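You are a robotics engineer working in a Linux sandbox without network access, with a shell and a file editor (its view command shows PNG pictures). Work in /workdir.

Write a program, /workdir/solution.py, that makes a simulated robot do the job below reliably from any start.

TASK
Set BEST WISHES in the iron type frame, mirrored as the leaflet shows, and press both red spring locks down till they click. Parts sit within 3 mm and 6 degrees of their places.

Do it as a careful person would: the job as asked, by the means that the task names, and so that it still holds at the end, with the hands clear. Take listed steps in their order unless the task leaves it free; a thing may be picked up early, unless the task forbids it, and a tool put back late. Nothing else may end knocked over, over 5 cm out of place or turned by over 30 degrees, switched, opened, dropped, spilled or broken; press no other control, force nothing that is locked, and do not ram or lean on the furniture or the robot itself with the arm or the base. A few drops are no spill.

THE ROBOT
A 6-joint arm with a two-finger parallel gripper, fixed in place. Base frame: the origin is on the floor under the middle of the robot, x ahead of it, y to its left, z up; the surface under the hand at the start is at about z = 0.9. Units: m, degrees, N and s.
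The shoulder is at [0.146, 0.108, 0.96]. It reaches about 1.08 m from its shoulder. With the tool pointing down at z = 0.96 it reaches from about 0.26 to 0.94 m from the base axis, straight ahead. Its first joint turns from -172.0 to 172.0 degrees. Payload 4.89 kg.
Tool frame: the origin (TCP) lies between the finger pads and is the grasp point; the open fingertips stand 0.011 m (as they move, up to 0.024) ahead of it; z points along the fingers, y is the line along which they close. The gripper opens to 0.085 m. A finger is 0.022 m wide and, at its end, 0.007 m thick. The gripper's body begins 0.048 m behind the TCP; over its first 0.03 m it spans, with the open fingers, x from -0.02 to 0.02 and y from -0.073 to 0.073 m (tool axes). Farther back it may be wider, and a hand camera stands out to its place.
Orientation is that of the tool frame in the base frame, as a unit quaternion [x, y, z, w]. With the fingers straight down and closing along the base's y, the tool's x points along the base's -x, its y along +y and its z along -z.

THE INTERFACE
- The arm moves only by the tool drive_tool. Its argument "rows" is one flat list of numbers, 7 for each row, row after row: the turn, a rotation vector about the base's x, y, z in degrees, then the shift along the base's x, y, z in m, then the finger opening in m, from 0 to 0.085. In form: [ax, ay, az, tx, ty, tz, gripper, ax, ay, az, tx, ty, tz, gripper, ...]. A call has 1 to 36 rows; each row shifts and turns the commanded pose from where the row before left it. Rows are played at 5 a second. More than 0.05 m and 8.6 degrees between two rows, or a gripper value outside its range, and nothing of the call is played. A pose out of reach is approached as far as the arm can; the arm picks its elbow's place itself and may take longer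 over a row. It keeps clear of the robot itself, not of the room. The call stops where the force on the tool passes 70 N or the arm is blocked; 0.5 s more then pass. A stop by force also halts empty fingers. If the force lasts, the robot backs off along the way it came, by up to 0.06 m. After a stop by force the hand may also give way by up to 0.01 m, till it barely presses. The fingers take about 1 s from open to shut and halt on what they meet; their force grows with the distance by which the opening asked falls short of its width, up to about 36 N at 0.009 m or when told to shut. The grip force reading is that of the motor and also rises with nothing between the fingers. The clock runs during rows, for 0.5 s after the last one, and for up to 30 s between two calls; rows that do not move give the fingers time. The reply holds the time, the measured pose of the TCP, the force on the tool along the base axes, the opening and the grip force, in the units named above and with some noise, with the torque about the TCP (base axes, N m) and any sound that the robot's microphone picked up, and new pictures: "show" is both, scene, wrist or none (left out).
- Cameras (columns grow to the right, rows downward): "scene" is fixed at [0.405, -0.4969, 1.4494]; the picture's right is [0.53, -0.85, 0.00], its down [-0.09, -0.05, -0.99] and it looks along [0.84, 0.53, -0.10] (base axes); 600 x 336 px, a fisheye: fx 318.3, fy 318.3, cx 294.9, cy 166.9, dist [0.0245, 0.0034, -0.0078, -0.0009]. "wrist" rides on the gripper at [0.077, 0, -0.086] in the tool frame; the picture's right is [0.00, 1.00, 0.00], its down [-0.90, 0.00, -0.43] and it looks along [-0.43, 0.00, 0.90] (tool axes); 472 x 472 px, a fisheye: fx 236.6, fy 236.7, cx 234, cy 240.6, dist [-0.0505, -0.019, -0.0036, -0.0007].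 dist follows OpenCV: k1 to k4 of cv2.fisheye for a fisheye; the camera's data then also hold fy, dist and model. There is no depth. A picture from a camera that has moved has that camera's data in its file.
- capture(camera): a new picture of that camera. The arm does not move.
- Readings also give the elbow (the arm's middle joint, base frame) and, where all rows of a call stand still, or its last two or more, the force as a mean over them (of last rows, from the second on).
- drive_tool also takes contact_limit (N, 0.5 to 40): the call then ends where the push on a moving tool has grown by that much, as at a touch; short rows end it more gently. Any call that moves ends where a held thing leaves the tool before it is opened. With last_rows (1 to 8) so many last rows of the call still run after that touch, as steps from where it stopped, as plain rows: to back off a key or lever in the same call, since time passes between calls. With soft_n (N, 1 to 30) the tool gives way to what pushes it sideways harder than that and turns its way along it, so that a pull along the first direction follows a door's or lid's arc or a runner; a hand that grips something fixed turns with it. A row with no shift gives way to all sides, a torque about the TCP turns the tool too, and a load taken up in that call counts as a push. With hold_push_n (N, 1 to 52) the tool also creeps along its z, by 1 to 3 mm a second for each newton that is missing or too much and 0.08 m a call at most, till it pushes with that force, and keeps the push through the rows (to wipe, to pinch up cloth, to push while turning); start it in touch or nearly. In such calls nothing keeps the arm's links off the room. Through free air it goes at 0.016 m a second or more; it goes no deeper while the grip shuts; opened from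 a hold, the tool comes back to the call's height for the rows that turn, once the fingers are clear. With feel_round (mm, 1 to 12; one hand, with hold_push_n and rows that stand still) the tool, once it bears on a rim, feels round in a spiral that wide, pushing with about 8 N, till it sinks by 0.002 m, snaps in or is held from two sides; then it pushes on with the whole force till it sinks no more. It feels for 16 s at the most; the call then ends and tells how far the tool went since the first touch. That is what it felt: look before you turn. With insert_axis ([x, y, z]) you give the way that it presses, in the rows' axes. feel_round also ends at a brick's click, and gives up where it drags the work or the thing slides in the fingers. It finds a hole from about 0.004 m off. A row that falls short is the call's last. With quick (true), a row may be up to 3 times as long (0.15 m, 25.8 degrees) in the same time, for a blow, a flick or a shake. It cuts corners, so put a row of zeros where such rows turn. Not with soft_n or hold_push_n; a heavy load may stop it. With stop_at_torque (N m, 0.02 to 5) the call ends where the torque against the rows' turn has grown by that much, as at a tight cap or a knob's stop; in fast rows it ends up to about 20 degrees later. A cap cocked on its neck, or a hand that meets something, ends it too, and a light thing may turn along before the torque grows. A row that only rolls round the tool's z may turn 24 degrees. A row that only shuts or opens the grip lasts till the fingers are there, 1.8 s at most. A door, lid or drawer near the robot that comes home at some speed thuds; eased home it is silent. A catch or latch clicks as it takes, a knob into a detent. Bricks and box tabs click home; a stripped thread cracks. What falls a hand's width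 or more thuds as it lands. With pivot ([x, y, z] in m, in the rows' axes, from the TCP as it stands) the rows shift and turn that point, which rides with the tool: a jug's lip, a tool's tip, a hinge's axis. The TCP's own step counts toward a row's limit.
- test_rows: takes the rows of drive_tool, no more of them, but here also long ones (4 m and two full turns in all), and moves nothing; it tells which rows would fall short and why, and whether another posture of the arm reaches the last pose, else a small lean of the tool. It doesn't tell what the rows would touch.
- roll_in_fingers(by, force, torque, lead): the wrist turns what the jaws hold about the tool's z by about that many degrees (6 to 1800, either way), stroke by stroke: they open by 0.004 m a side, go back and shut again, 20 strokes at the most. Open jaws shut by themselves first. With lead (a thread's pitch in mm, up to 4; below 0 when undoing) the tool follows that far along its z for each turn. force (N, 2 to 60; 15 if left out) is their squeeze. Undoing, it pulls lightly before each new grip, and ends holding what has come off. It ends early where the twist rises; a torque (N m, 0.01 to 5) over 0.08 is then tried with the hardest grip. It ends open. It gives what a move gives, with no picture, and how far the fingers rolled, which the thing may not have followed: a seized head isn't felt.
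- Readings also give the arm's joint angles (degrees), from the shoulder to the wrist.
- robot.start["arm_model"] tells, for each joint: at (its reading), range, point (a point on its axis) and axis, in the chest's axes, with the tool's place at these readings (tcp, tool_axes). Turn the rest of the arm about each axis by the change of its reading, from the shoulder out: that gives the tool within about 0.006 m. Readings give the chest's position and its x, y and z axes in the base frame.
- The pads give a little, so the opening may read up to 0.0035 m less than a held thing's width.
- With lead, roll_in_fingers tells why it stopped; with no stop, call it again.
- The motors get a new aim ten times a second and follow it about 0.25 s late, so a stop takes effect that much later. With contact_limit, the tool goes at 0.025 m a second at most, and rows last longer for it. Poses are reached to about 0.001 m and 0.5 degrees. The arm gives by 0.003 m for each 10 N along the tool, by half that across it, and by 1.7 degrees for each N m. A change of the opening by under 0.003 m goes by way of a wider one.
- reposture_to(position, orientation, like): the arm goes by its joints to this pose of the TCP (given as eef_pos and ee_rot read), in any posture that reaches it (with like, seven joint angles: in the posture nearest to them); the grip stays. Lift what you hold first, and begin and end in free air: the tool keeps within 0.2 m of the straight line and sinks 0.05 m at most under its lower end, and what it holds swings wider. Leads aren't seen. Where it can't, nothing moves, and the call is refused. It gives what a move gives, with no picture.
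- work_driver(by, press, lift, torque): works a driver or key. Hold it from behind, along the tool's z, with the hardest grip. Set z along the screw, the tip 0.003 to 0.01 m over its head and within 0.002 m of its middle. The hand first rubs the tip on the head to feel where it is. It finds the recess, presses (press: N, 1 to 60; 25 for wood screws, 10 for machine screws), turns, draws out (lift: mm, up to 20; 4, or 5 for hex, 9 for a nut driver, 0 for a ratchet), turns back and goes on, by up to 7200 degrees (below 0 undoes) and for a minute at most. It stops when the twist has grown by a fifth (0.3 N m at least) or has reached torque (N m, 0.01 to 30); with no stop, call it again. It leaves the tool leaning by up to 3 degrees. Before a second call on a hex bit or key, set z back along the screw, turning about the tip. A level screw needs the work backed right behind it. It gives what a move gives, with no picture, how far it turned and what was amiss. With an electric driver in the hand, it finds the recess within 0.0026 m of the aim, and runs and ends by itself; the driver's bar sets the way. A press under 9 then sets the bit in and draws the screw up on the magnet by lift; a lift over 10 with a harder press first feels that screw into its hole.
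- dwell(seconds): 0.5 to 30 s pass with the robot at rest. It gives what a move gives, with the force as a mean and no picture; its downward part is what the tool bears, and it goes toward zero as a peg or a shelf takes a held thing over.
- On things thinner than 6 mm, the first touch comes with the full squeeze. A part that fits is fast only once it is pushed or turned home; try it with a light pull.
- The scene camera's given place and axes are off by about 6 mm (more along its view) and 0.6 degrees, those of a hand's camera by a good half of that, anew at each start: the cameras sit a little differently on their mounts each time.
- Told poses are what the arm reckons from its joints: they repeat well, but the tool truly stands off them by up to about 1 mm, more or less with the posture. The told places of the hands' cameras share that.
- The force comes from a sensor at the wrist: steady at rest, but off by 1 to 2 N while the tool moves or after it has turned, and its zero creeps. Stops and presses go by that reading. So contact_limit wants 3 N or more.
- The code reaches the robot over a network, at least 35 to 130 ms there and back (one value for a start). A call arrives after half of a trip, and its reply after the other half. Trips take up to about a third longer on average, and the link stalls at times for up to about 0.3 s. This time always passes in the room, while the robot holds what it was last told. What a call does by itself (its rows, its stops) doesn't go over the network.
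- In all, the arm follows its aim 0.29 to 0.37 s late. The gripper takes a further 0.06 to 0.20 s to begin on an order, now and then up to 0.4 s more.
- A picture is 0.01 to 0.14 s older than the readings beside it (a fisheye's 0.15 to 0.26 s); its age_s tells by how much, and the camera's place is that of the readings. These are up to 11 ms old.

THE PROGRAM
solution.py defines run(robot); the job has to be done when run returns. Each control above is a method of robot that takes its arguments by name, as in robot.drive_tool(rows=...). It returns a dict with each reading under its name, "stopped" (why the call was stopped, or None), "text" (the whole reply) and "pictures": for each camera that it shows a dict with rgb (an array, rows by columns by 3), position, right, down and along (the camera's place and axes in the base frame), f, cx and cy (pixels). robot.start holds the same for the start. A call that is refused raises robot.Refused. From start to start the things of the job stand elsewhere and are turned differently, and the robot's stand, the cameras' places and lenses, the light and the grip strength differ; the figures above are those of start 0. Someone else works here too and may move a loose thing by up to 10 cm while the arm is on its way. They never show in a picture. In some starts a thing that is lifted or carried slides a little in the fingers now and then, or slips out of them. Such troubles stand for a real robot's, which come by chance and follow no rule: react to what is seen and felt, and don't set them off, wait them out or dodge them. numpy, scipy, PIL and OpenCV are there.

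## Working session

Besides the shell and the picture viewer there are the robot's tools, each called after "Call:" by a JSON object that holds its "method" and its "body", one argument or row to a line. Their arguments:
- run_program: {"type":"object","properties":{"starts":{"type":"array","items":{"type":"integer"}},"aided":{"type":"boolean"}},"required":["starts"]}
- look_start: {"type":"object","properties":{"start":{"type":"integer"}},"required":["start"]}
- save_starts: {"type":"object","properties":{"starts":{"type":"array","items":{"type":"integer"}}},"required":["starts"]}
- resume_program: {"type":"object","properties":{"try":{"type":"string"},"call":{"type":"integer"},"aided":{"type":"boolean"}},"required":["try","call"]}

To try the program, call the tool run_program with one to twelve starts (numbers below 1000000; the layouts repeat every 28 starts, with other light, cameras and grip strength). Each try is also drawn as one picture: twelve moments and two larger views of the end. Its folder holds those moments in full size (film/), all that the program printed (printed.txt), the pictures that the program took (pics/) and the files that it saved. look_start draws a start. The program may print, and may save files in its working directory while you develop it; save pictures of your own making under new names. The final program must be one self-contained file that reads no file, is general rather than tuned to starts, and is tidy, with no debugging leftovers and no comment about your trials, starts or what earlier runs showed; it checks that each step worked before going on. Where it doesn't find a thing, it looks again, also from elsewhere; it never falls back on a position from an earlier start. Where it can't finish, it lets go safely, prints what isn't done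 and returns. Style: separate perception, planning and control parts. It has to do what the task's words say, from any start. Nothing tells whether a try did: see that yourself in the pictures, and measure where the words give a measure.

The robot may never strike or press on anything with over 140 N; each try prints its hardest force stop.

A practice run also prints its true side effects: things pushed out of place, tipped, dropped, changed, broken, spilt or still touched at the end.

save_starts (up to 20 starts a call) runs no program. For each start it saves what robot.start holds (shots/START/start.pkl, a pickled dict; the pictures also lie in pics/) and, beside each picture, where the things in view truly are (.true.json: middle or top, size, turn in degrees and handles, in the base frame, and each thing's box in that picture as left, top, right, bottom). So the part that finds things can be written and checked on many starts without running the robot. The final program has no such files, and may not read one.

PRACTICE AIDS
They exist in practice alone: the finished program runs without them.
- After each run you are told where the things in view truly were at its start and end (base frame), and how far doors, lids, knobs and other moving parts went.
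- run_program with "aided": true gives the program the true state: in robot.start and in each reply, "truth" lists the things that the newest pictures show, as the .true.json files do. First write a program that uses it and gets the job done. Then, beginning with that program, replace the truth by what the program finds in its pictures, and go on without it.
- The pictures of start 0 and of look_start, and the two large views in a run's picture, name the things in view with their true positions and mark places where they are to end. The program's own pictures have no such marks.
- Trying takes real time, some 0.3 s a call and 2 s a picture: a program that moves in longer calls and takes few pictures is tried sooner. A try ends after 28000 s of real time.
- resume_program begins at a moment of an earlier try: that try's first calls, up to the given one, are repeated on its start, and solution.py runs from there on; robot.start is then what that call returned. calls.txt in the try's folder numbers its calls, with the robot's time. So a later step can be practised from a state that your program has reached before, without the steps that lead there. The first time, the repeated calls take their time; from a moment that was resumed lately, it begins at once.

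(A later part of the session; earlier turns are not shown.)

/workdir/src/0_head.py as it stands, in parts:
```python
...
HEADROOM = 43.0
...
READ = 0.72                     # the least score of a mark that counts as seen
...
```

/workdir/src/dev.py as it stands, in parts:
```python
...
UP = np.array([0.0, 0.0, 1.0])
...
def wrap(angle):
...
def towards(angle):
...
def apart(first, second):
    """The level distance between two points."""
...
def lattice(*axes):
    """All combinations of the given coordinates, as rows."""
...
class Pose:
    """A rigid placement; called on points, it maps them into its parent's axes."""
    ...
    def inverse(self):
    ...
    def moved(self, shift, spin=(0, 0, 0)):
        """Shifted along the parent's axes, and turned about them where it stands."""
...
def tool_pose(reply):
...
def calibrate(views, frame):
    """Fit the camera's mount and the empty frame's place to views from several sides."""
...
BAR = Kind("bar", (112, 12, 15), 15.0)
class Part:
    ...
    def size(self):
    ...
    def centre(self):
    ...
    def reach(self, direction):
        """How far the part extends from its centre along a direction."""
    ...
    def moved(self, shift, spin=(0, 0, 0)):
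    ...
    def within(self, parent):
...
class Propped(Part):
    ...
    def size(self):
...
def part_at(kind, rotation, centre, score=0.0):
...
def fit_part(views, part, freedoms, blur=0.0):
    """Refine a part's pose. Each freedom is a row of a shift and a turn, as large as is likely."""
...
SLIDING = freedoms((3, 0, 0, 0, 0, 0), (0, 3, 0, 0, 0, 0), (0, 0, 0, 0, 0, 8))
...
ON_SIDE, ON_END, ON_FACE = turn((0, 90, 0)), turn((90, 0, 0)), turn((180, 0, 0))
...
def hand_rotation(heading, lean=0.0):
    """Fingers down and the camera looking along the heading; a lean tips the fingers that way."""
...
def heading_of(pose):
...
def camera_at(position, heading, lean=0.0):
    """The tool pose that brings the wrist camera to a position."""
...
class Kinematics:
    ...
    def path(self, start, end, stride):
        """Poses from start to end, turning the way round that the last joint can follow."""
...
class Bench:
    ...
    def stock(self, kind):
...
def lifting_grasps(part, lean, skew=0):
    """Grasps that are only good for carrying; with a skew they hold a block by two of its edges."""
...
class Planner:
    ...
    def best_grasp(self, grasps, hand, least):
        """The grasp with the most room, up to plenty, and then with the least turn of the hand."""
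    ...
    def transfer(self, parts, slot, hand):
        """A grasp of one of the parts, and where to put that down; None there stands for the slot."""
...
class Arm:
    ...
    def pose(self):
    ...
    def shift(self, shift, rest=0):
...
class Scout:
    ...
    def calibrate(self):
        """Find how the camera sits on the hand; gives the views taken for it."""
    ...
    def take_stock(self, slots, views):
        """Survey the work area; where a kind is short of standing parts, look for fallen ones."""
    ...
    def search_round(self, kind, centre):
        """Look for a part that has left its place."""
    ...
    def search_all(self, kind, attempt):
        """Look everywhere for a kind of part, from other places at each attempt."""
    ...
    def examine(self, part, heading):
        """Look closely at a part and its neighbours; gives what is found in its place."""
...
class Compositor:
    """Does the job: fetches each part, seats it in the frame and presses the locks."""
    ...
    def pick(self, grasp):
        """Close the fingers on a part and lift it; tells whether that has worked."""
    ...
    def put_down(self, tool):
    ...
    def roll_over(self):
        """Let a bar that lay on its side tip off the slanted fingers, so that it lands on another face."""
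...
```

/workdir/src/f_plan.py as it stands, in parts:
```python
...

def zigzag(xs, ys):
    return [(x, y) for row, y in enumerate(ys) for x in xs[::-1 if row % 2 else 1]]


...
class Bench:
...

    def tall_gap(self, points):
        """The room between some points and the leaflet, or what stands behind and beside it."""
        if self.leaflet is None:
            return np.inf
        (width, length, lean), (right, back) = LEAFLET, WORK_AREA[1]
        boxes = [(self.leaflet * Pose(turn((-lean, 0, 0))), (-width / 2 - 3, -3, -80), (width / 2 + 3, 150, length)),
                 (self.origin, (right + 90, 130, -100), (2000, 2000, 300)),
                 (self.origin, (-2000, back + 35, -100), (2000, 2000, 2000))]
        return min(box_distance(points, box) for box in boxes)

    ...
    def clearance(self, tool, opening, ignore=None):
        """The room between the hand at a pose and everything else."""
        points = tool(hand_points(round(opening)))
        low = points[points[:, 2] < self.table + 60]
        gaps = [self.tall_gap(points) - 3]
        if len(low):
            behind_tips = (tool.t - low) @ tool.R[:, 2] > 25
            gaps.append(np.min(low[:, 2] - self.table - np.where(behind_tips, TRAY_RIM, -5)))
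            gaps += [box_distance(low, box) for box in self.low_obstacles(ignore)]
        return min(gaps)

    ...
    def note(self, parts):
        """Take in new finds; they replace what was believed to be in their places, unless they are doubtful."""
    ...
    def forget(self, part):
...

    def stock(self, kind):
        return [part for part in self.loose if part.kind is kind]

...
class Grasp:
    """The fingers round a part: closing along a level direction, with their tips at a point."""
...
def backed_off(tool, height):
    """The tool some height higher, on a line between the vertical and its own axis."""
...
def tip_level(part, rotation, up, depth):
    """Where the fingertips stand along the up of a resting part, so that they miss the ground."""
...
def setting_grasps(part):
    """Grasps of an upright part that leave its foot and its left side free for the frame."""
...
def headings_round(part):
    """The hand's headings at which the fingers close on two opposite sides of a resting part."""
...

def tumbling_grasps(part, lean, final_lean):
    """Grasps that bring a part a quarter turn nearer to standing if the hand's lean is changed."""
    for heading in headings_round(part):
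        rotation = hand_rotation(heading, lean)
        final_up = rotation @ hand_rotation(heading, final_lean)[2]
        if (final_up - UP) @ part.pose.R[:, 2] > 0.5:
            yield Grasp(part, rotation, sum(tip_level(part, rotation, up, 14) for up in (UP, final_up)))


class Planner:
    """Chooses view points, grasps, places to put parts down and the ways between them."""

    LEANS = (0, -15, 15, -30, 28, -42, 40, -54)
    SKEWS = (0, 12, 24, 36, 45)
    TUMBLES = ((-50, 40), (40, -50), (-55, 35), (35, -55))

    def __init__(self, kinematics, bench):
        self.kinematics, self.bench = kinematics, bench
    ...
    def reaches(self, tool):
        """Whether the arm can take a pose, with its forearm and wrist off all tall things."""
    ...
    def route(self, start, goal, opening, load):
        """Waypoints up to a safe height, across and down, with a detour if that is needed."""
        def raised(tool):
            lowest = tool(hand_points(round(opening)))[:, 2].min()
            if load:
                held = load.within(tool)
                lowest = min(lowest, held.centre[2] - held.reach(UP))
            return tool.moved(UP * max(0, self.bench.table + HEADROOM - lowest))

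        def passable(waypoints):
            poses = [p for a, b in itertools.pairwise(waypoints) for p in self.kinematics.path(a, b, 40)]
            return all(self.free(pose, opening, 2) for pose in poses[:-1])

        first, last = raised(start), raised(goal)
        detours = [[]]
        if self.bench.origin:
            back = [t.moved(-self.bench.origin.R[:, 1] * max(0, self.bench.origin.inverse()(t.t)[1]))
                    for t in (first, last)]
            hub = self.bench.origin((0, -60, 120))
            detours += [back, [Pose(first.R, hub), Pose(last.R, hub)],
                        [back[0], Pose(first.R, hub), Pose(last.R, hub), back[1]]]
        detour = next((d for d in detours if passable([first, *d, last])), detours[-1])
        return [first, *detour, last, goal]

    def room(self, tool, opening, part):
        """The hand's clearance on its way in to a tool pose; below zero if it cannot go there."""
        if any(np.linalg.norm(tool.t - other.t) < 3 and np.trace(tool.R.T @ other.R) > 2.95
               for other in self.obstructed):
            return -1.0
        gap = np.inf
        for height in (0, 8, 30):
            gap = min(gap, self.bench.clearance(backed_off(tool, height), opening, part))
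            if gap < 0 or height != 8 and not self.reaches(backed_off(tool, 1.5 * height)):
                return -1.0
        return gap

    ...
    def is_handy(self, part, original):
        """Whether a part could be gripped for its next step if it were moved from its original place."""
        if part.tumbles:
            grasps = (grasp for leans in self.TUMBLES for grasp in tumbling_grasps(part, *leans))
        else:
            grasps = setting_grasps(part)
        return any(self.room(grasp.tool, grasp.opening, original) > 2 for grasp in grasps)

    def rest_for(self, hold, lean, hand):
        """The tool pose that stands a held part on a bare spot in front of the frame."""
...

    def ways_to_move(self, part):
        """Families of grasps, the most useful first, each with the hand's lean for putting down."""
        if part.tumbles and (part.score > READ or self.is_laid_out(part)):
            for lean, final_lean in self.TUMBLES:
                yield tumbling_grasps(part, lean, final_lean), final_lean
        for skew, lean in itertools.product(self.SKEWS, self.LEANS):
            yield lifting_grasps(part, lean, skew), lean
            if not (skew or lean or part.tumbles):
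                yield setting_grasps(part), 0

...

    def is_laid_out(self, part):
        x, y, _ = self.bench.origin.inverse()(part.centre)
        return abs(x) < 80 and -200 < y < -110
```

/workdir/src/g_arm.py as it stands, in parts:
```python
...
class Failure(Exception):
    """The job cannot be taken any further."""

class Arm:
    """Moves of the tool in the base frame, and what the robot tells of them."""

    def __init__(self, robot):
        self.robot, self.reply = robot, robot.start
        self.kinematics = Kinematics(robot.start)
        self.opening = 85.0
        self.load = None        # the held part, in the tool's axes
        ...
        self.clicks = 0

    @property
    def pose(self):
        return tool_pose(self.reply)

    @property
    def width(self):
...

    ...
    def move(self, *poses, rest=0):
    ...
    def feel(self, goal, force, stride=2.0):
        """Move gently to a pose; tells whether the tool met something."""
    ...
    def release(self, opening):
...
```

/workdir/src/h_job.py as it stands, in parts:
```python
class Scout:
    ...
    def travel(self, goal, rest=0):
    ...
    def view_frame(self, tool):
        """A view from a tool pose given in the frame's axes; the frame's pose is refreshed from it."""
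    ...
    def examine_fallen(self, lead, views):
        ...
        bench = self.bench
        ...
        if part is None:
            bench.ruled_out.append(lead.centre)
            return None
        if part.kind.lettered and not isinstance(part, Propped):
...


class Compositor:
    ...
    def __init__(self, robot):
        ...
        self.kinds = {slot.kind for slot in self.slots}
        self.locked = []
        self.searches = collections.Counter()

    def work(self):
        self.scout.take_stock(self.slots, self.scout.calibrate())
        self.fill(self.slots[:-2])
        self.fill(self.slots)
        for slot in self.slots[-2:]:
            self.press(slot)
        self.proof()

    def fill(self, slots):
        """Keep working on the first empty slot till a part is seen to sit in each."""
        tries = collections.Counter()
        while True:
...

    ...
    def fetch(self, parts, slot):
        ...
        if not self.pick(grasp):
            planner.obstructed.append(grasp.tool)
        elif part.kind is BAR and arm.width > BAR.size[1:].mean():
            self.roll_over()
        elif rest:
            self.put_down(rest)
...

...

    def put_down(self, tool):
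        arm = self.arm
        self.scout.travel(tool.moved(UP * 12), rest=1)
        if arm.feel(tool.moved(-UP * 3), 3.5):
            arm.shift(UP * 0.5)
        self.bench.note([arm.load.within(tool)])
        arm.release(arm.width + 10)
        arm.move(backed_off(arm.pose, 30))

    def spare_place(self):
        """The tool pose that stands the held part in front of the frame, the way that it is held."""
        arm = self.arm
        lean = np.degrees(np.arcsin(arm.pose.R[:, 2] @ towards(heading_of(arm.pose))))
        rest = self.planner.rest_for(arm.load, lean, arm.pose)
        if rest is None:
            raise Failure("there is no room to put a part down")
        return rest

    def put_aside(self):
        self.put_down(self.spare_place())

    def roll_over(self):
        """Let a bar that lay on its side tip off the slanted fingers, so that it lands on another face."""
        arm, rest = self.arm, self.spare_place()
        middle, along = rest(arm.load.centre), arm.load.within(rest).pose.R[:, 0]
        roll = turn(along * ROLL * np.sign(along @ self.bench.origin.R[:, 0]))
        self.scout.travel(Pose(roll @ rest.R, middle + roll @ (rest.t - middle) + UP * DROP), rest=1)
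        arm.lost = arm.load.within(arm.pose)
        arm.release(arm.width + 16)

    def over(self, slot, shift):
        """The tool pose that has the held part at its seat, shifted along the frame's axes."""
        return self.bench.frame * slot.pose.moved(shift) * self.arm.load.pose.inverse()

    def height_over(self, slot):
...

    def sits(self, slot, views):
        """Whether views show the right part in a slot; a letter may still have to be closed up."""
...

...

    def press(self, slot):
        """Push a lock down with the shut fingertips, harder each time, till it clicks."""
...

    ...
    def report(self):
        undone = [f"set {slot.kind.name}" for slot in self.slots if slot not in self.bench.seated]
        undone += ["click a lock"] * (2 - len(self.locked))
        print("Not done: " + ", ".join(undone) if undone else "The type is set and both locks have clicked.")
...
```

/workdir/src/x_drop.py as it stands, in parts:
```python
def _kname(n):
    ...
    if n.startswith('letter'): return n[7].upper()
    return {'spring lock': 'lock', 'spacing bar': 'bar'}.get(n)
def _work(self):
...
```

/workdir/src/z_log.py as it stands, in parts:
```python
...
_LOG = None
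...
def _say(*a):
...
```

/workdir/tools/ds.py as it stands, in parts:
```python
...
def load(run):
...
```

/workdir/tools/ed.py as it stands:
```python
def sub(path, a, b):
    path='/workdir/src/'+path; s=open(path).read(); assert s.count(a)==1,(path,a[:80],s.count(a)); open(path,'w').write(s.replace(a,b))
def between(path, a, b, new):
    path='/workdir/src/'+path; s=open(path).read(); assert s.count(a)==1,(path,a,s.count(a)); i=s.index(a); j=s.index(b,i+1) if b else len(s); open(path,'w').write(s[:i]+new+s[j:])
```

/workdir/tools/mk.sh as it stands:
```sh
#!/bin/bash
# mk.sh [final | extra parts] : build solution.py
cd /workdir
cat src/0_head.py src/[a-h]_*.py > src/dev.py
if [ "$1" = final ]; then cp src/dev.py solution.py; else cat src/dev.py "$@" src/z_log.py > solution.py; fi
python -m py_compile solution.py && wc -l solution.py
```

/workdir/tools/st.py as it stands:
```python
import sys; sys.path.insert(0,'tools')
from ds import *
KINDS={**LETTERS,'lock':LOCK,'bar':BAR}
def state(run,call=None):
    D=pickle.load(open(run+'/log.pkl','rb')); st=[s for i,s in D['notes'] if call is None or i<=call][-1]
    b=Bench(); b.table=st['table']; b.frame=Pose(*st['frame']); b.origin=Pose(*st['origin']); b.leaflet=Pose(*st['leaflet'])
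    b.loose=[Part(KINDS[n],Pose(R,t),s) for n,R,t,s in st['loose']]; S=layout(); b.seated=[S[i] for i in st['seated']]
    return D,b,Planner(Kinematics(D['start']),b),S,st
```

```bash
cd /workdir && cat > src/x_roll.py <<'E'

ROLL, DROP = 50, 20
def _work(self):
    global ROLL, DROP
    arm, bench, scout, pl = self.arm, self.bench, self.scout, self.planner
    scout.take_stock(self.slots, scout.calibrate())
    for _ in range(8):
        try:
            arm.lost = None
            near = [p for p in bench.loose if p.kind is not BAR and abs(bench.origin.inverse()(p.centre)[0]) < 110 and bench.origin.inverse()(p.centre)[1] < -70]
            if not near: break
            p = scout.examine(near[0], 0); g = p and pl.best_grasp(lifting_grasps(p, 0), arm.pose, 1)
            if g and self.pick(g):
                spot = max(bench.origin(lattice(range(-200, 300, 30), (110, 80, 40, 0), [0])), key=lambda s: min([apart(s, q.centre) for q in bench.loose] + [apart(s, bench.frame.t) - 90]))
                self.put_down(Pose(arm.pose.R, spot + arm.pose.t - arm.pose(arm.load.centre) + UP * 12))
        except (Slip, Bump): pass
    arm.lost = None
    trials = [(50, 25), (50, 14), (40, 14), (40, 25), (58, 14), (58, 20), (50, 35), (35, 20)]; k = 0
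    for _ in range(26):
        try:
            if arm.lost:
                lost, arm.lost = arm.lost, None; arm.shift(UP * 25); scout.search_round(lost.kind, lost.centre)
            if not bench.stock(BAR): scout.search_all(BAR, 0)
            p = scout.examine(bench.stock(BAR)[0], 0)
            if p is None: continue
            T = [t for _, _, r in _LOG.log[-6:] for t in r.get('truth', []) if t['name'] == 'spacing bar']
            g, rest = pl.transfer([p], None, arm.pose)
            if not self.pick(g): continue
            ROLL, DROP = trials[k % len(trials)] if arm.width > 13.5 else (50, 20); k += arm.width > 13.5
            _say('ROLL', round(arm.width), T and T[-1].get('tilt'), ROLL, DROP); self.roll_over()
        except (Slip, Bump): pass
Compositor.work = _work
E
tools/mk.sh src/x_roll.py
```

```text
1848 solution.py
```

Call:
{"method": "run_program", "body": {
  "starts": [18],
  "aided": true
}}

```text
start 18: the program ran to its end; ended at 274 s after 157 calls; force stops 0; side effects: none; picture: runs/020_start18/film.png
truly, at the start (base frame, m): spacing bar middle [0.464, -0.102, 0.907], turned -22.0 degrees; diamond block middle [0.839, -0.04, 0.916], turned 60.0 degrees; letter t block middle [0.644, -0.275, 0.912], turned -162.0 degrees; letter s block middle [0.866, 0.011, 0.912], turned 5.0 degrees; letter e block middle [0.314, -0.326, 0.912], turned 53.0 degrees; letter b block middle [0.745, -0.177, 0.912], turned 3.0 degrees; diamond block middle [0.669, -0.226, 0.912], turned -11.0 degrees; letter s block middle [0.55, -0.019, 0.912], turned -3.0 degrees; letter e block middle [0.541, -0.234, 0.912], turned -164.0 degrees; letter h block middle [0.73, 0.138, 0.912], turned 139.0 degrees; letter s block middle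 [0.521, -0.081, 0.912], turned -67.0 degrees; letter i block middle [0.347, -0.289, 0.912], turned -46.0 degrees; letter w block middle [0.791, -0.059, 0.916], turned 102.0 degrees; spring lock middle [0.528, 0.017, 0.91], turned -145.0 degrees; spring lock middle [0.697, -0.199, 0.91], turned -140.0 degrees; iron type frame middle [0.612, -0.145, 0.911], turned -135.0 degrees
truly, at the end (base frame, m): spacing bar middle [0.559, -0.092, 0.906], turned 45.0 degrees; diamond block middle [0.839, -0.04, 0.916], turned 60.0 degrees; letter t block middle [0.644, -0.275, 0.912], turned -162.0 degrees; letter s block middle [0.866, 0.011, 0.912], turned 5.0 degrees; letter b block middle [0.745, -0.177, 0.912], turned 3.0 degrees; letter s block middle [0.491, -0.42, 0.912], turned -2.0 degrees; letter e block middle [0.541, -0.234, 0.912], turned -164.0 degrees; letter h block middle [0.73, 0.138, 0.912], turned 139.0 degrees; letter s block middle [0.413, -0.343, 0.912], turned -66.0 degrees; letter w block middle [0.791, -0.059, 0.916], turned 102.0 degrees; spring lock middle [0.535, -0.335, 0.914], turned -144.0 degrees; spring lock middle [0.697, -0.199, 0.91], turned -140.0 degrees; iron type frame middle [0.612, -0.145, 0.911], turned -135.0 degrees; type tray middle [0.735, 0.007, 0.905], turned -135.0 degrees; type tray middle [0.46, -0.269, 0.905], turned -135.0 degrees; letter o block middle [0.422, -0.267, 0.916], turned -141.0 degrees
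Traceback (most recent call last):
  File "solution.py", line 1844, in run
    try: _run(_LOG)
         ~~~~^^^^^^
  File "solution.py", line 1732, in run
    compositor.work()
    ~~~~~~~~~~~~~~~^^
  File "solution.py", line 1764, in _work
    if not self.pick(g): continue
           ~~~~~~~~~^^^
  File "solution.py", line 1819, in g
    try: r = f(self, *a, **k)
             ~^^^^^^^^^^^^^^^
  File "solution.py", line 1563, in pick
    arm, part = self.arm, grasp.part
                          ^^^^^^^^^^
AttributeError: 'NoneType' object has no attribute 'part'
```

```bash
cd /workdir && tail -22 runs/020_start18/trace.txt | cut -c1-200
```

```text
c68 t124 pick G(S[ -45.3 -133.    11.5] 0.93 h134 l0 w21) -> True w20.8 
c73 t134 put_down [279.9 110.3  37.2] -> None  
c77 t138 examine lock[ -55.2 -173.2   10.5] 0.97 . -> lock[ -55.3 -173.4   10.5] 0.95  
c81 t145 pick G(lock[ -55.3 -173.4   10.5] 0.95 h171 l0 w21) -> True w20.4 
c86 t153 put_down [189.7  80.1  36.6] -> None  
c90 t158 examine S[  18.7 -109.3   11.5] 0.95 . -> S[  18.6 -109.1   11.5] 0.97  
c94 t164 pick G(S[  18.6 -109.1   11.5] 0.97 h159 l0 w14) -> True w14.0 
c99 t172 put_down [279.9   0.   37.4] -> None  
c103 t176 examine bar[  74.8 -134.6    7.5] 0.91 . -> bar[  74.5 -134.3    7.5] 0.95  
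c107 t183 pick G(bar[  74.5 -134.3    7.5] 0.95 h113 l0 w12) -> True w12.0 
c107 t183 ROLL 12 0 50 20
c109 t189 roll_over -> None  
c120 t199 search_round bar . -> None  | **BEEHILOSSSTWbll cpu5
c124 t208 examine bar[   1.6 -115.4    7.5] 0.93 . -> bar[   1.8 -115.6    7.5] 0.96  
c128 t215 pick G(bar[   1.8 -115.6    7.5] 0.96 h178 l0 w12) -> True w12.0 
c128 t215 ROLL 12 0 50 20
c130 t219 roll_over -> None  
c145 t237 examine bar[  0.  -74.6   7.5] 0.82 45.4 -> None  
c153 t261 examine bar~[ -0.1 -74.    6. ] 0.89 45.4 -> bar~[  0.3 -73.8   6. ] 0.88  cpu8
c153 t261 search_round bar . -> None bar~[  0.3 -73.8   6. ] 0.88 | **BEEHILOSSSTWbll cpu22
c157 t274 examine bar~[  0.3 -73.8   6. ] 0.88 . -> bar[  0.5 -74.9   7.5] 0.84  
c157 t274 pick None RAISED AttributeError("'NoneType' object has no attribute 'part'")
```

View /workdir/runs/020_start18/film.png

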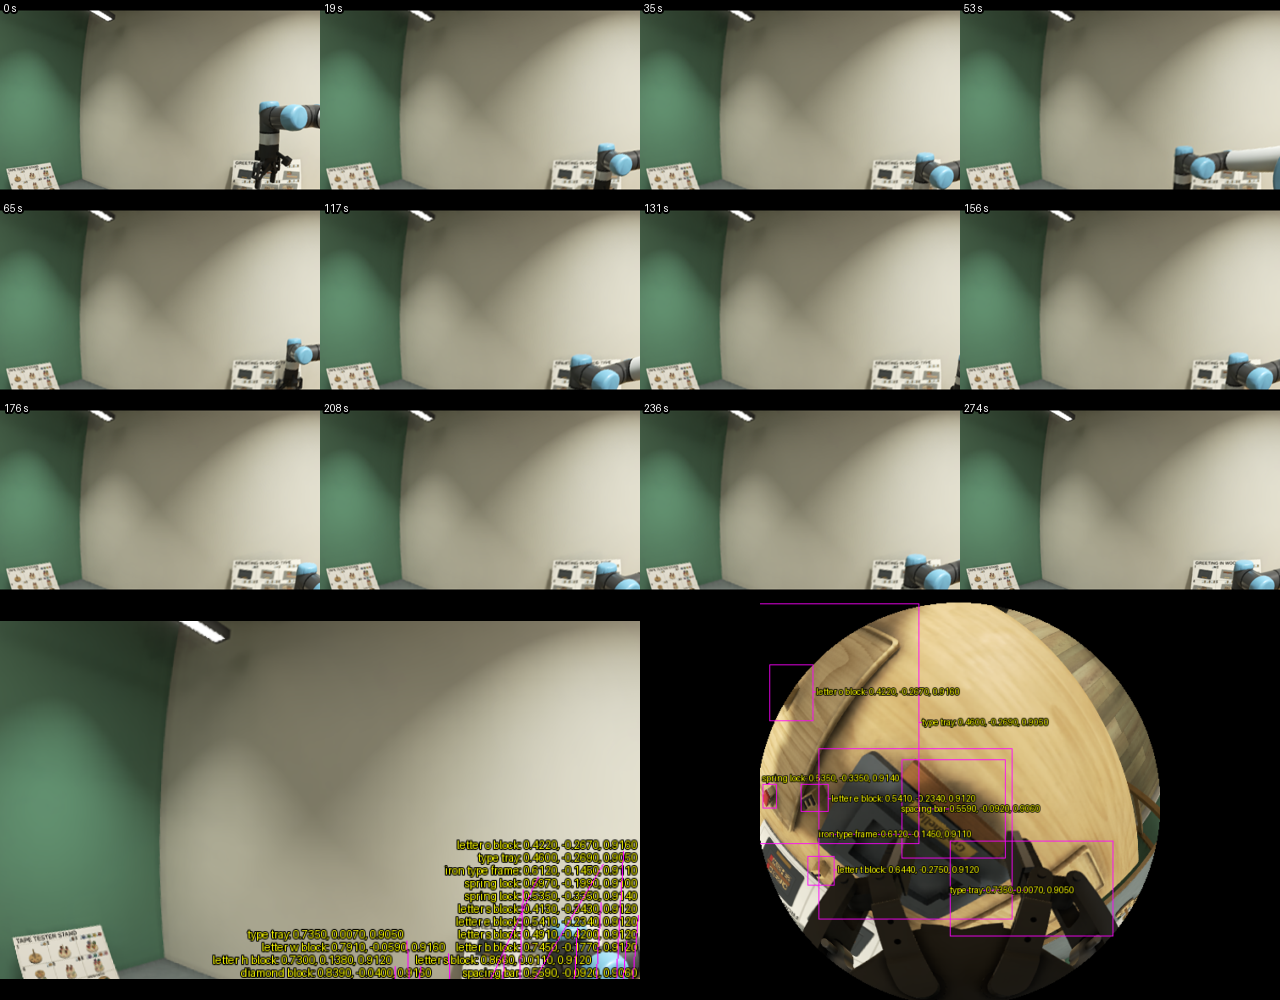

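```bash
cd /workdir && cp -r src old/src_ctx4 && cat > /tmp/e7.py <<'E'
import sys; sys.path.insert(0,'/workdir/tools')
from ed import *
# --- planner: tumbling for the bar
between('f_plan.py','def tumbling_grasps(','class Planner','''def tumbling_grasps(part, lean, final_lean):
    """Grasps that bring a part a quarter turn nearer to standing if the hand's lean is changed.

    A bar that lies on its side can only get there by way of standing on its end."""
    for heading in headings_round(part):
        rotation = hand_rotation(heading, lean)
        final_up = rotation @ hand_rotation(heading, final_lean)[2]
        if (final_up - UP) @ part.pose.R[:, 2] > 0.5 or part.reach(final_up) > 50:
            yield Grasp(part, rotation, sum(tip_level(part, rotation, up, 14) for up in (UP, final_up)))


''')
between('f_plan.py','    def ways_to_move(','    def is_laid_out','''    def ways_to_tumble(self, part):
        return ((tumbling_grasps(part, lean, final_lean), final_lean) for lean, final_lean in self.TUMBLES)

    def ways_to_move(self, part):
        """Families of grasps, the most useful first, each with the hand's lean for putting down."""
        if part.tumbles and part.kind is not BAR and (part.score > READ or self.is_laid_out(part)):
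            yield from self.ways_to_tumble(part)
        for skew, lean in itertools.product(self.SKEWS, self.LEANS):
            yield lifting_grasps(part, lean, skew), lean
            if not (skew or lean or part.tumbles):
                yield setting_grasps(part), 0

    def first_way(self, ways, hand, least):
        """The first grasp that there is room for, and the tool pose for putting its part down."""
        for grasps, final_lean in ways:
            grasp = self.best_grasp(grasps, hand, least)
            if grasp and (rest := self.rest_for(grasp.hold, final_lean, grasp.tool)):
                return grasp, rest
        return None, None

    def transfer(self, parts, slot, hand):
        """A grasp of one of the parts, and where to put that down; None there stands for the slot."""
        for least in (2.0, 0.3):
            for part in (p for p in parts if slot and not p.tumbles):
                grasps = [g for g in setting_grasps(part)
                          if self.reaches(self.bench.frame * slot.pose * g.hold.pose.inverse())]
                if grasp := self.best_grasp(grasps, hand, least):
                    return grasp, None
            grasp, rest = self.first_way(itertools.chain(*map(self.ways_to_move, parts)), hand, least)
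            if grasp:
                break
        return grasp, rest

''')
sub('f_plan.py','''            return tool.moved(UP * max(0, self.bench.table + HEADROOM - lowest))''','''            return tool.moved(UP * max(0, self.bench.safe_height - lowest))''')
sub('f_plan.py','''    def tall_gap(self, points):''','''    @property
    def safe_height(self):
        return max([self.table + HEADROOM] + [p.centre[2] + p.reach(UP) + 7 for p in self.loose])

    def tall_gap(self, points):''')
sub('f_plan.py','''            grasps = (grasp for leans in self.TUMBLES for grasp in tumbling_grasps(part, *leans))''','''            grasps = (grasp for family, _ in self.ways_to_tumble(part) for grasp in family)''')
between('h_job.py','    def roll_over(self):','    def over(self','''    def roll_over(self):
        """Turn a held bar that lay on its side: stand it on its end, and lay it down by its other faces."""
        arm, planner = self.arm, self.planner
        if arm.load.reach(np.eye(3)[1]) < BAR.size[1:].mean() / 2:
            arm.load = part_at(BAR, arm.load.pose.R @ ON_END, arm.load.centre)
        bar = self.put_aside()
        while bar.tumbles:
            grasp, rest = planner.first_way(planner.ways_to_tumble(bar), arm.pose, 2.0)
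            if grasp is None or not self.pick(grasp):
                return
            bar = self.put_down(rest)

''')
between('h_job.py','    def put_down(self, tool):','    def roll_over','''    def put_down(self, tool):
        """Set the held part down by touch; gives it as it then rests."""
        arm = self.arm
        self.scout.travel(tool.moved(UP * 12), rest=1)
        if arm.feel(tool.moved(-UP * 4), 3.5):
            arm.shift(UP * 0.5)
        part = arm.load.within(tool)
        self.bench.note([part])
        arm.release(arm.width + 10)
        arm.move(backed_off(arm.pose, 30))
        return part

    def put_aside(self):
        """Put the held part down in front of the frame, the way that it is held."""
        arm = self.arm
        lean = np.degrees(np.arcsin(arm.pose.R[:, 2] @ towards(heading_of(arm.pose))))
        rest = self.planner.rest_for(arm.load, lean, arm.pose)
        if rest is None:
            raise Failure("there is no room to put a part down")
        return self.put_down(rest)

''')
# --- per-row locks, retries, ruling out
between('h_job.py','    def sits(self, slot, views):','    def press(self','''    def is_fast(self, slot):
        return any(in_one_row(slot, lock) for lock in self.locked)

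    def sits(self, slot, views):
        """Whether views show the right part in a slot; till its lock clicks, a row may have gaps."""
        due = slot.within(self.bench.frame)
        seen = fit_part(views, fit_part(views, due, SLIDING, blur=1), SLIDING)
        x, y, _ = (seen.centre - due.centre) @ self.bench.frame.R
        return (seen.score > READ and -3 < x < (3 if self.is_fast(slot) else 5) and abs(y) < 3
                and abs(wrap(seen.pose.yaw - due.pose.yaw)) < 6)

    def proof(self):
        """Look the work over. A part that is amiss counts as loose again, with all after it in its row."""
        bench = self.bench
        self.arm.opening = 85
        views = [self.scout.view_frame(camera_at(np.array([x, -40, 170]), 90)) for x in (45, -45)]
        hidden = self.slots[:1] if len(bench.seated) > 1 else []
        amiss = [slot for slot in bench.seated if slot not in hidden and not self.sits(slot, views)]
        self.flaws = [slot for slot in amiss if self.is_fast(slot)]
        amiss = [slot for slot in amiss if slot not in self.flaws]
        bench.seated = [slot for slot in bench.seated if not any(
            in_one_row(a, slot) and a.pose.t[0] <= slot.pose.t[0] for a in amiss)]
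        if amiss:
            self.scout.search_round(amiss[0].kind, bench.frame(amiss[0].centre))
        return not amiss

''')
sub('f_plan.py','def zigzag(','''def in_one_row(first, second):
    return first.pose.t[1] == second.pose.t[1]


def zigzag(''')
between('h_job.py','    def work(self):','    def fill(self','''    def work(self):
        retried(lambda: self.scout.take_stock(self.slots, self.scout.calibrate()))
        self.fill(self.slots[:-2])
        for _ in range(3):
            self.fill(self.slots)
            for lock in self.slots[-2:]:
                retried(functools.partial(self.press, lock))
            if retried(self.proof) and len(self.locked) == 2:
                return

''')
sub('h_job.py','''        self.locked = []
''','''        self.locked = []
        self.flaws = []     # slots that look wrong, in rows that are locked already
''')
sub('h_job.py','''        undone += ["click a lock"]''','''        undone += [f"set {slot.kind.name} true" for slot in self.flaws]
        undone += ["click a lock"]''')
sub('g_arm.py','class Arm:','''def retried(step):
    """Take a step, and take it anew if the hand bumps into something."""
    for _ in range(2):
        with contextlib.suppress(Bump):
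            return step()
    return step()


class Arm:''')
sub('h_job.py','''            planner.obstructed.append(grasp.tool)
''','''            planner.obstructed.append(grasp.tool)
            if part.tumbles and sum(apart(tool.t, grasp.tool.t) < 25 for tool in planner.obstructed) % 3 == 0:
                self.bench.rule_out(part)
''')
sub('h_job.py','''            bench.ruled_out.append(lead.centre)
''','''            bench.rule_out(lead)
''')
sub('f_plan.py','''    def stock(self, kind):''','''    def rule_out(self, part):
        self.forget(part)
        self.ruled_out.append(part.centre)

    def stock(self, kind):''')
E
python /tmp/e7.py && cat > src/x_roll.py <<'E'

def _work(self):
    arm, bench, scout, pl = self.arm, self.bench, self.scout, self.planner
    scout.take_stock(self.slots, scout.calibrate())
    n = 0
    for _ in range(12):
        try:
            if arm.lost:
                lost, arm.lost = arm.lost, None; arm.shift(UP * 25); scout.search_round(lost.kind, lost.centre)
            if not bench.stock(BAR): scout.search_all(BAR, 0)
            p = scout.examine(bench.stock(BAR)[0], 0)
            if p is None: continue
            T = [t for _, _, r in _LOG.log[-6:] for t in r.get('truth', []) if t['name'] == 'spacing bar']
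            g, rest = pl.transfer([p], None, arm.pose)
            if not self.pick(g): continue
            _say('ROLL', round(arm.width), T and T[-1].get('tilt'))
            if arm.width < 13.5: arm.load = part_at(BAR, arm.load.pose.R if arm.load.within(arm.pose).tumbles else arm.load.pose.R @ ON_END, arm.load.centre + [0, 0, -1.5])
            self.roll_over(); n += 1
            if n == 4: break
        except (Slip, Bump): pass
    self.fill(self.slots[:2])
Compositor.work = _work
E
tools/mk.sh src/x_roll.py
```

```text
1881 solution.py
```

Call:
{"method": "run_program", "body": {
  "starts": [18,16],
  "aided": true
}}

```text
start 18: the program ran to its end; ended at 396 s after 226 calls; force stops 0; side effects: none; picture: runs/021_start18/film.png
truly, at the start (base frame, m): spacing bar middle [0.464, -0.102, 0.907], turned -22.0 degrees; diamond block middle [0.839, -0.04, 0.916], turned 60.0 degrees; letter t block middle [0.644, -0.275, 0.912], turned -162.0 degrees; letter s block middle [0.866, 0.011, 0.912], turned 5.0 degrees; letter e block middle [0.314, -0.326, 0.912], turned 53.0 degrees; letter b block middle [0.745, -0.177, 0.912], turned 3.0 degrees; diamond block middle [0.669, -0.226, 0.912], turned -11.0 degrees; letter s block middle [0.55, -0.019, 0.912], turned -3.0 degrees; letter e block middle [0.541, -0.234, 0.912], turned -164.0 degrees; letter h block middle [0.73, 0.138, 0.912], turned 139.0 degrees; letter s block middle [0.521, -0.081, 0.912], turned -67.0 degrees; letter i block middle [0.347, -0.289, 0.912], turned -46.0 degrees; letter w block middle [0.791, -0.059, 0.916], turned 102.0 degrees; spring lock middle [0.528, 0.017, 0.91], turned -145.0 degrees; spring lock middle [0.697, -0.199, 0.91], turned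 -140.0 degrees; iron type frame middle [0.612, -0.145, 0.911], turned -135.0 degrees
truly, at the end (base frame, m): spacing bar middle [0.612, -0.145, 0.92], turned -135.0 degrees; diamond block middle [0.654, -0.126, 0.925], turned -135.0 degrees; letter t block middle [0.644, -0.275, 0.912], turned -162.0 degrees; letter s block middle [0.866, 0.011, 0.912], turned 5.0 degrees; letter e block middle [0.314, -0.326, 0.912], turned 53.0 degrees; letter b block middle [0.745, -0.177, 0.912], turned 3.0 degrees; diamond block middle [0.669, -0.226, 0.912], turned -11.0 degrees; letter s block middle [0.55, -0.019, 0.912], turned -3.0 degrees; letter e block middle [0.541, -0.234, 0.912], turned -164.0 degrees; letter h block middle [0.73, 0.138, 0.912], turned 139.0 degrees; letter s block middle [0.52, -0.076, 0.912], turned -73.0 degrees; letter i block middle [0.347, -0.289, 0.912], turned -46.0 degrees; letter w block middle [0.791, -0.059, 0.916], turned 102.0 degrees; spring lock middle [0.528, 0.017, 0.91], turned -145.0 degrees; spring lock middle [0.697, -0.199, 0.91], turned -140.0 degrees; iron type frame middle [0.612, -0.145, 0.911], turned -135.0 degrees
Not done: set T, set S, set E, set B, set *, set S, set E, set H, set S, set I, set W, set lock, set lock, click a lock, click a lock

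start 16: the program ran to its end; ended at 557 s after 274 calls; force stops 0; side effects: none; picture: runs/021_start16/film.png
truly, at the start (base frame, m): spacing bar middle [0.56, -0.184, 0.907], turned 143.0 degrees; diamond block middle [0.633, -0.077, 0.912], turned 6.0 degrees; letter t block middle [0.615, -0.435, 0.916], turned -77.0 degrees; letter s block middle [0.573, -0.114, 0.912], turned 138.0 degrees; letter e block middle [0.566, -0.252, 0.912], turned 98.0 degrees; letter b block middle [0.767, -0.353, 0.912], turned -10.0 degrees; diamond block middle [0.791, -0.314, 0.912], turned 120.0 degrees; letter s block middle [0.782, -0.167, 0.916], turned 35.0 degrees; letter e block middle [0.49, -0.562, 0.912], turned -161.0 degrees; letter h block middle [0.61, -0.156, 0.912], turned -51.0 degrees; letter s block middle [0.649, -0.129, 0.912], turned 148.0 degrees; letter i block middle [0.729, -0.379, 0.912], turned 29.0 degrees; letter w block middle [0.702, -0.047, 0.912], turned 4.0 degrees; spring lock middle [0.499, -0.225, 0.91], turned 59.0 degrees; spring lock middle [0.386, -0.292, 0.91], turned 177.0 degrees; iron type frame middle [0.682, -0.286, 0.911], turned -135.0 degrees
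truly, at the end (base frame, m): spacing bar middle [0.683, -0.286, 0.92], turned 45.0 degrees; diamond block middle [0.633, -0.077, 0.912], turned 6.0 degrees; letter t block middle [0.615, -0.435, 0.916], turned -77.0 degrees; letter s block middle [0.573, -0.114, 0.912], turned 138.0 degrees; letter e block middle [0.566, -0.252, 0.912], turned 98.0 degrees; letter b block middle [0.767, -0.353, 0.912], turned -10.0 degrees; diamond block middle [0.725, -0.267, 0.925], turned -135.0 degrees; letter s block middle [0.782, -0.167, 0.916], turned 35.0 degrees; letter e block middle [0.49, -0.562, 0.912], turned -161.0 degrees; letter h block middle [0.61, -0.156, 0.912], turned -51.0 degrees; letter s block middle [0.649, -0.129, 0.912], turned 148.0 degrees; letter i block middle [0.729, -0.379, 0.912], turned 29.0 degrees; letter w block middle [0.702, -0.047, 0.912], turned 4.0 degrees; spring lock middle [0.497, -0.228, 0.91], turned 61.0 degrees; spring lock middle [0.386, -0.292, 0.91], turned 177.0 degrees; iron type frame middle [0.682, -0.286, 0.911], turned -135.0 degrees
Not done: set T, set S, set E, set B, set *, set S, set E, set H, set S, set I, set W, set lock, set lock, click a lock, click a lock
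```

```bash
cd /workdir && for s in 18 16; do echo == $s; tail -n +4 runs/021_start$s/trace.txt | sed 's/  */ /g' | cut -c1-150; done
```

```text
== 18
c64 t119 examine bar[ 74.7 -134.7 7.5] 0.91 . -> bar[ 74.2 -134.6 7.5] 0.94 
c68 t126 pick G(bar[ 74.2 -134.6 7.5] 0.94 h113 l0 w12) -> True w12.0 
c68 t126 ROLL 12 0
c73 t134 put_down [ 70.6 -152. 25.9] -> bar~[ 70. -152. 6.1] 0.00 
c73 t134 put_aside -> bar~[ 70. -152. 6.1] 0.00 
c77 t141 pick G(bar~[ 70. -152. 6.1] 0.00 h-180 l-50 w15) -> True w12.0 
c82 t149 put_down [ 89.2 -152. 116. ] -> bar~[ 69.7 -152. 56.5] 0.00 
c86 t157 pick G(bar~[ 69.7 -152. 56.5] 0.00 h90 l40 w12) -> True w15.2 
c91 t168 put_down [ 130. -152. 25.3] -> bar[ 70. -152. 7.1] 0.00 
c91 t168 roll_over -> None 
c95 t176 examine bar[ 70. -152. 7.1] 0.00 . -> bar[ 70. -152.9 7.5] 0.94 
c99 t183 pick G(bar[ 70. -152.9 7.5] 0.94 h-179 l0 w12) -> True w15.2 
c99 t183 ROLL 15 90
c104 t190 put_down [ 69.2 -152. 26.7] -> bar~[ 70. -152. 6.] 0.00 
c104 t190 put_aside -> bar~[ 70. -152. 6.] 0.00 
c108 t197 pick G(bar~[ 70. -152. 6.] 0.00 h-180 l-50 w15) -> True w14.8 
c113 t206 put_down [ 89.3 -152. 116. ] -> bar~[ 69.4 -152. 55.4] 0.00 
c117 t215 pick G(bar~[ 69.4 -152. 55.4] 0.00 h90 l-50 w12) -> True w12.0 
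c122 t226 put_down [ 127.1 -152. 26.9] -> bar[ 70.2 -152. 7.7] 0.00 
c122 t226 roll_over -> None 
c126 t231 examine bar[ 70.2 -152. 7.7] 0.00 . -> bar[ 71.7 -151.5 7.5] 0.96 
c130 t238 pick G(bar[ 71.7 -151.5 7.5] 0.96 h-180 l0 w12) -> True w12.0 
c130 t238 ROLL 12 180
c135 t245 put_down [ 70. -152. 25.6] -> bar~[ 70. -152. 6.2] 0.00 
c135 t245 put_aside -> bar~[ 70. -152. 6.2] 0.00 
c139 t252 pick G(bar~[ 70. -152. 6.2] 0.00 h-180 l-50 w15) -> True w12.0 
c144 t260 put_down [ 89.1 -152. 116. ] -> bar~[ 70.2 -152. 55.6] 0.00 
c148 t270 pick G(bar~[ 70.2 -152. 55.6] 0.00 h90 l-50 w12) -> True w15.2 
c153 t282 put_down [ 127.1 -152. 26.9] -> bar[ 69.9 -152. 7.1] 0.00 
c153 t282 roll_over -> None 
c157 t286 examine bar[ 69.9 -152. 7.1] 0.00 . -> bar[ 71. -151.3 7.5] 0.95 
c161 t294 pick G(bar[ 71. -151.3 7.5] 0.95 h180 l0 w12) -> True w14.8 
c161 t294 ROLL 15 90
c166 t300 put_down [ 70. -152. 26.8] -> bar~[ 70. -152. 6.] 0.00 
c166 t300 put_aside -> bar~[ 70. -152. 6.] 0.00 
c170 t307 pick G(bar~[ 70. -152. 6.] 0.00 h-180 l-50 w15) -> True w14.8 
c175 t316 put_down [ 89.3 -152. 116. ] -> bar~[ 70.5 -152. 56.6] 0.00 
c179 t325 pick G(bar~[ 70.5 -152. 56.6] 0.00 h90 l-50 w12) -> True w12.0 
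c184 t336 put_down [ 127.1 -152. 26.9] -> bar[ 70.7 -152. 7.6] 0.00 
c184 t336 roll_over -> None 
c188 t340 examine bar[ 70.7 -152. 7.6] 0.00 45.2 -> bar[ 69.8 -151.4 7.5] 0.96 
c192 t346 pick G(bar[ 69.8 -151.4 7.5] 0.96 h-179 l0 w12) -> True w12.0 
c197 t356 lower_into bar[ 0. 0. 20.5] 0.00 -> True h3.0 
c201 t361 sits bar[ 0. 0. 20.5] 0.00 . -> True 0.89 [1. 0.4] 0.1 
c205 t365 examine *[-234.7 87.5 15.5] 0.91 -117.7 -> *[-234.6 87.6 15.5] 0.94 
c209 t371 pick G(*[-234.6 87.6 15.5] 0.94 h15 l0 w21) -> True w20.8 
c215 t383 lower_into *[-43.5 16.9 24.5] 0.00 -> True h2.3 
c216 t385 pack *[-43.5 16.9 24.5] 0.00 -> None [-0.1 -0.1 2.4] 
c220 t389 sits *[-43.5 16.9 24.5] 0.00 . -> True 0.91 [0.1 0.2] 0.6 
c224 t394 sits *[-43.5 16.9 24.5] 0.00 . -> True 0.92 [-0.3 -0.3] 0.1 
c224 t394 proof -> True 
== 16
c62 t111 examine bar[ 14.2 -158.5 7.5] 0.92 . -> bar[ 13.8 -158.6 7.5] 0.96 
c66 t118 pick G(bar[ 13.8 -158.6 7.5] 0.96 h97 l0 w12) -> True w12.0 
c66 t118 ROLL 12 0
c71 t126 put_down [ 34.8 -184. 25.4] -> bar~[ 35. -184. 6.2] 0.00 
c71 t126 put_aside -> bar~[ 35. -184. 6.2] 0.00 
c75 t137 pick G(bar~[ 35. -184. 6.2] 0.00 h0 l35 w15) -> True w12.0 
c80 t147 put_down [ 56.1 -184. 111.5] -> bar~[ 35.3 -184. 54.9] 0.00 
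c86 t163 pick G(bar~[ 35.3 -184. 54.9] 0.00 h-90 l-50 w12) -> False w24.0 
c86 t163 roll_over -> None 
c98 t191 examine bar~[ 35.3 -184. 54.9] 0.00 . -> None cpu7
c102 t204 examine bar[ -6.2 -183.1 4.5] 0.83 . -> bar[ -5.3 -183.5 7.5] 0.90 
c106 t212 pick G(bar[ -5.3 -183.5 7.5] 0.90 h180 l0 w12) -> True w12.0 
c106 t212 ROLL 12 0
c111 t218 put_down [ 34.4 -184. 25.9] -> bar~[ 35. -184. 6.1] 0.00 
c111 t218 put_aside -> bar~[ 35. -184. 6.1] 0.00 
c115 t229 pick G(bar~[ 35. -184. 6.1] 0.00 h0 l35 w15) -> True w12.0 
c120 t238 put_down [ 56.3 -184. 111.5] -> bar~[ 35. -184. 56.5] 0.00 
c126 t254 pick G(bar~[ 35. -184. 56.5] 0.00 h-90 l-50 w12) -> False w22.7 
c126 t254 roll_over -> None 
c138 t282 examine bar~[ 35. -184. 56.5] 0.00 . -> None cpu7
c142 t295 examine bar[ -7.6 -182.7 2.2] 0.81 . -> bar[ -6.2 -184. 7.5] 0.89 
c146 t303 pick G(bar[ -6.2 -184. 7.5] 0.89 h-180 l0 w12) -> True w12.0 
c146 t303 ROLL 12 0
c151 t309 put_down [ 34.5 -184. 25.1] -> bar~[ 35. -184. 6.2] 0.00 
c151 t309 put_aside -> bar~[ 35. -184. 6.2] 0.00 
c155 t320 pick G(bar~[ 35. -184. 6.2] 0.00 h0 l35 w15) -> True w12.0 
c160 t329 put_down [ 56.1 -184. 111.5] -> bar~[ 34.9 -184. 56.2] 0.00 
c166 t345 pick G(bar~[ 34.9 -184. 56.2] 0.00 h-90 l-50 w12) -> False w24.0 
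c166 t345 roll_over -> None 
c178 t373 examine bar~[ 34.9 -184. 56.2] 0.00 . -> None cpu10
c182 t388 examine bar[ -7.4 -183.4 3.6] 0.82 . -> bar[ -6.2 -184.4 7.5] 0.88 
c186 t396 pick G(bar[ -6.2 -184.4 7.5] 0.88 h-180 l0 w12) -> True w12.0 
c186 t396 ROLL 12 0
c191 t402 put_down [ 35.4 -184. 25.6] -> bar~[ 35. -184. 6.1] 0.00 
c191 t402 put_aside -> bar~[ 35. -184. 6.1] 0.00 
c195 t413 pick G(bar~[ 35. -184. 6.1] 0.00 h0 l35 w15) -> True w12.0 
c200 t422 put_down [ 56.2 -184. 111.5] -> bar~[ 35.5 -184. 55.5] 0.00 
c206 t439 pick G(bar~[ 35.5 -184. 55.5] 0.00 h-90 l-50 w12) -> False w22.7 
c206 t439 roll_over -> None 
c219 t475 examine bar~[ 35.5 -184. 55.5] 0.00 135.0 -> None 
c229 t485 search_round bar . -> None | **BEEHILOSSSTWbll cpu4
c233 t493 examine bar[ -5.4 -184.4 7.5] 0.88 -134.9 -> bar[ -5.7 -184.3 7.5] 0.89 
c237 t499 pick G(bar[ -5.7 -184.3 7.5] 0.89 h0 l0 w12) -> True w12.0 
c242 t510 lower_into bar[ 0. 0. 20.5] 0.00 -> True h2.5 
c246 t514 sits bar[ 0. 0. 20.5] 0.00 . -> True 0.91 [-1.1 0.3] 0.1 
c250 t519 examine *[-57. 96.8 11.5] 0.91 120.0 -> *[-57.2 96.3 11.5] 0.90 
c254 t525 pick G(*[-57.2 96.3 11.5] 0.90 h-105 l0 w21) -> True w20.8 
c263 t543 lower_into *[-43.5 16.9 24.5] 0.00 -> True h2.7 
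c264 t544 pack *[-43.5 16.9 24.5] 0.00 -> None [-0.6 -0.2 2.6] 
c268 t549 sits *[-43.5 16.9 24.5] 0.00 . -> True 0.90 [-0.2 0.3] -0.8 
c272 t554 sits *[-43.5 16.9 24.5] 0.00 . -> True 0.92 [-0.3 0.4] -0.3 
c272 t554 proof -> True 
```

```bash
cd /workdir && cat tools/calls.py; python tools/calls.py runs/021_start16 74:87 | cut -c1-220; python - <<'P'
import sys; sys.path.insert(0,'tools')
from st import *
D,b,pl,S,st=state('runs/021_start16',70)
pose=None
for i in range(75,84):
    n,kw,r=D['log'][i]
    p=tool_pose(D['log'][i-1][2]); out=[]
    for row in np.reshape(kw['rows'],(-1,7)):
        p=p.moved(row[3:6]*1000,row[:3]); out.append(np.round(b.origin.inverse()(p.t)).astype(int).tolist())
    print(i+1,len(out),out[::max(1,len(out)//6)],out[-1], kw['rows'][6])
P
```

```text
import sys; sys.path.insert(0,'tools')
from ds import *
D=pickle.load(open(sys.argv[1]+'/log.pkl','rb')); np.set_printoptions(precision=1)
for rng in sys.argv[2:]:
    a,b=map(int,rng.split(':'))
    st=[s for i,s in D['notes'] if i<=b][-1]; F=Pose(*st['frame'])
    for i in range(a,b+1):
        n,kw,r=D['log'][i-1]
        if n=='capture': print(i,'capture'); continue
        p=F.inverse()*tool_pose(r)
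        print(i,len(kw.get('rows',[]))//7,'cl',kw.get('contact_limit'),p.t,'h%.1f'%heading_of(p),'F',F.R.T@r['contact_force'],'w%.1f'%(1000*r['grip_width']),(r['stopped'] or '')[:60],r.get('heard') or '')
    print()
74 1 cl None [ -21.5 -184.1   27.4] h0.1 F [ 0.4 -0.4  0.4] w12.0  
75 1 cl None [ -28.7 -183.9   52.1] h0.1 F [-0.0 -0.1 -0.2] w12.0  
76 15 cl None [  56.0 -183.8  123.7] h0.1 F [2.4 4.8 1.6] w12.0  
77 9 cl 3.5 [  55.8 -184.0  112.4] h-0.3 F [ 0.3 -0.0  0.2] w12.0 stopped in row 9: the force on the tool changed by as much a 
78 1 cl None [  55.8 -184.0  112.4] h-0.3 F [0.1 0.1 0.1] w12.0  
79 1 cl None [  55.8 -184.0  112.5] h-0.3 F [0.1 0.1 0.1] w22.0  
80 1 cl None [  71.3 -184.2  143.3] h-0.3 F [ 0.1 -0.4 -0.3] w22.0  
81 36 cl None [  0.4 -59.2 119.8] h-113.2 F [-5.3 -6.6 -4.7] w23.5  
82 9 cl None [  35.9 -210.5  127.5] h-90.1 F [-6.0 -6.6 -5.4] w23.5  
83 5 cl 6 [  34.8 -203.2  112.0] h-90.1 F [ 0.2 -0.4 -0.1] w23.5  
84 1 cl None [  34.8 -203.1  112.1] h-90.1 F [ 0.1 -0.3  0.0] w0.0  
85 1 cl None [  34.8 -203.2  112.1] h-90.1 F [ 0.1 -0.3  0.2] w24.0  
86 1 cl None [  35.0 -215.2  137.3] h-90.1 F [ 0.4 -0.1 -0.4] w24.0  
87 27 cl None [ -15.7 -173.9  143.4] h135.3 F [2.1 2.3 0.3] w60.0  

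76 15 [[-29, -184, 71], [-15, -184, 85], [0, -184, 99], [14, -184, 113], [28, -184, 127], [42, -184, 142], [56, -184, 156], [56, -184, 124]] [56, -184, 124] 0.0
77 9 [[56, -184, 122], [56, -184, 120], [56, -184, 118], [56, -184, 117], [56, -184, 115], [56, -184, 113], [56, -184, 111], [56, -184, 109], [56, -184, 108]] [56, -184, 108] 0.0
78 1 [[56, -184, 113]] [56, -184, 113] 0.0
79 1 [[56, -184, 112]] [56, -184, 112] 0.022
80 1 [[71, -184, 142]] [71, -184, 142] 0.022
81 36 [[53, -153, 137], [0, -60, 120], [0, -60, 120], [0, -60, 120], [0, -60, 120], [0, -60, 120]] [0, -60, 120] 0.023423959592294253
82 9 [[0, -59, 120], [0, -59, 120], [0, -59, 120], [9, -97, 125], [18, -135, 130], [27, -172, 136], [36, -210, 141], [36, -210, 128], [36, -210, 128]] [36, -210, 128] 0.023423959592294253
83 5 [[36, -209, 124], [36, -208, 121], [36, -206, 118], [35, -205, 115], [35, -203, 112]] [35, -203, 112] 0.023423959592294253
84 1 [[35, -203, 112]] [35, -203, 112] 0.0
```

```bash
cd /workdir && cat > /tmp/e8.py <<'E'
import sys; sys.path.insert(0,'/workdir/tools')
from ed import *
between('f_plan.py','''        first, last = raised(start), raised(goal)''','    def room(self','''        ends = first, last = raised(start), raised(goal)
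        courses = [[first.t, last.t]]
        if origin := self.bench.origin:
            back = [end.t - origin.R[:, 1] * max(0, origin.inverse()(end.t)[1]) for end in ends]
            hub = origin((0, -60, 120))
            courses += [back, [hub, hub], [back[0], hub, hub, back[1]]]
        stances = [end.R for end in ends], [hand_rotation(heading_of(end)) for end in ends]
        detours = [[raised(Pose(stance[2 * k // len(course)], point)) for k, point in enumerate(course)]
                   for course, stance in itertools.product(courses, stances)]
        detour = next((d for d in [[]] + detours[1:] if passable([first, *d, last])), detours[-1])
        return [first, *detour, last, goal]

''')
sub('f_plan.py','low = points[points[:, 2] < self.table + 60]','low = points[points[:, 2] < self.safe_height + 17]')
E
python /tmp/e8.py; sed -i 's/n == 4/n == 2/' src/x_roll.py; tools/mk.sh src/x_roll.py
```

```text
1882 solution.py
```

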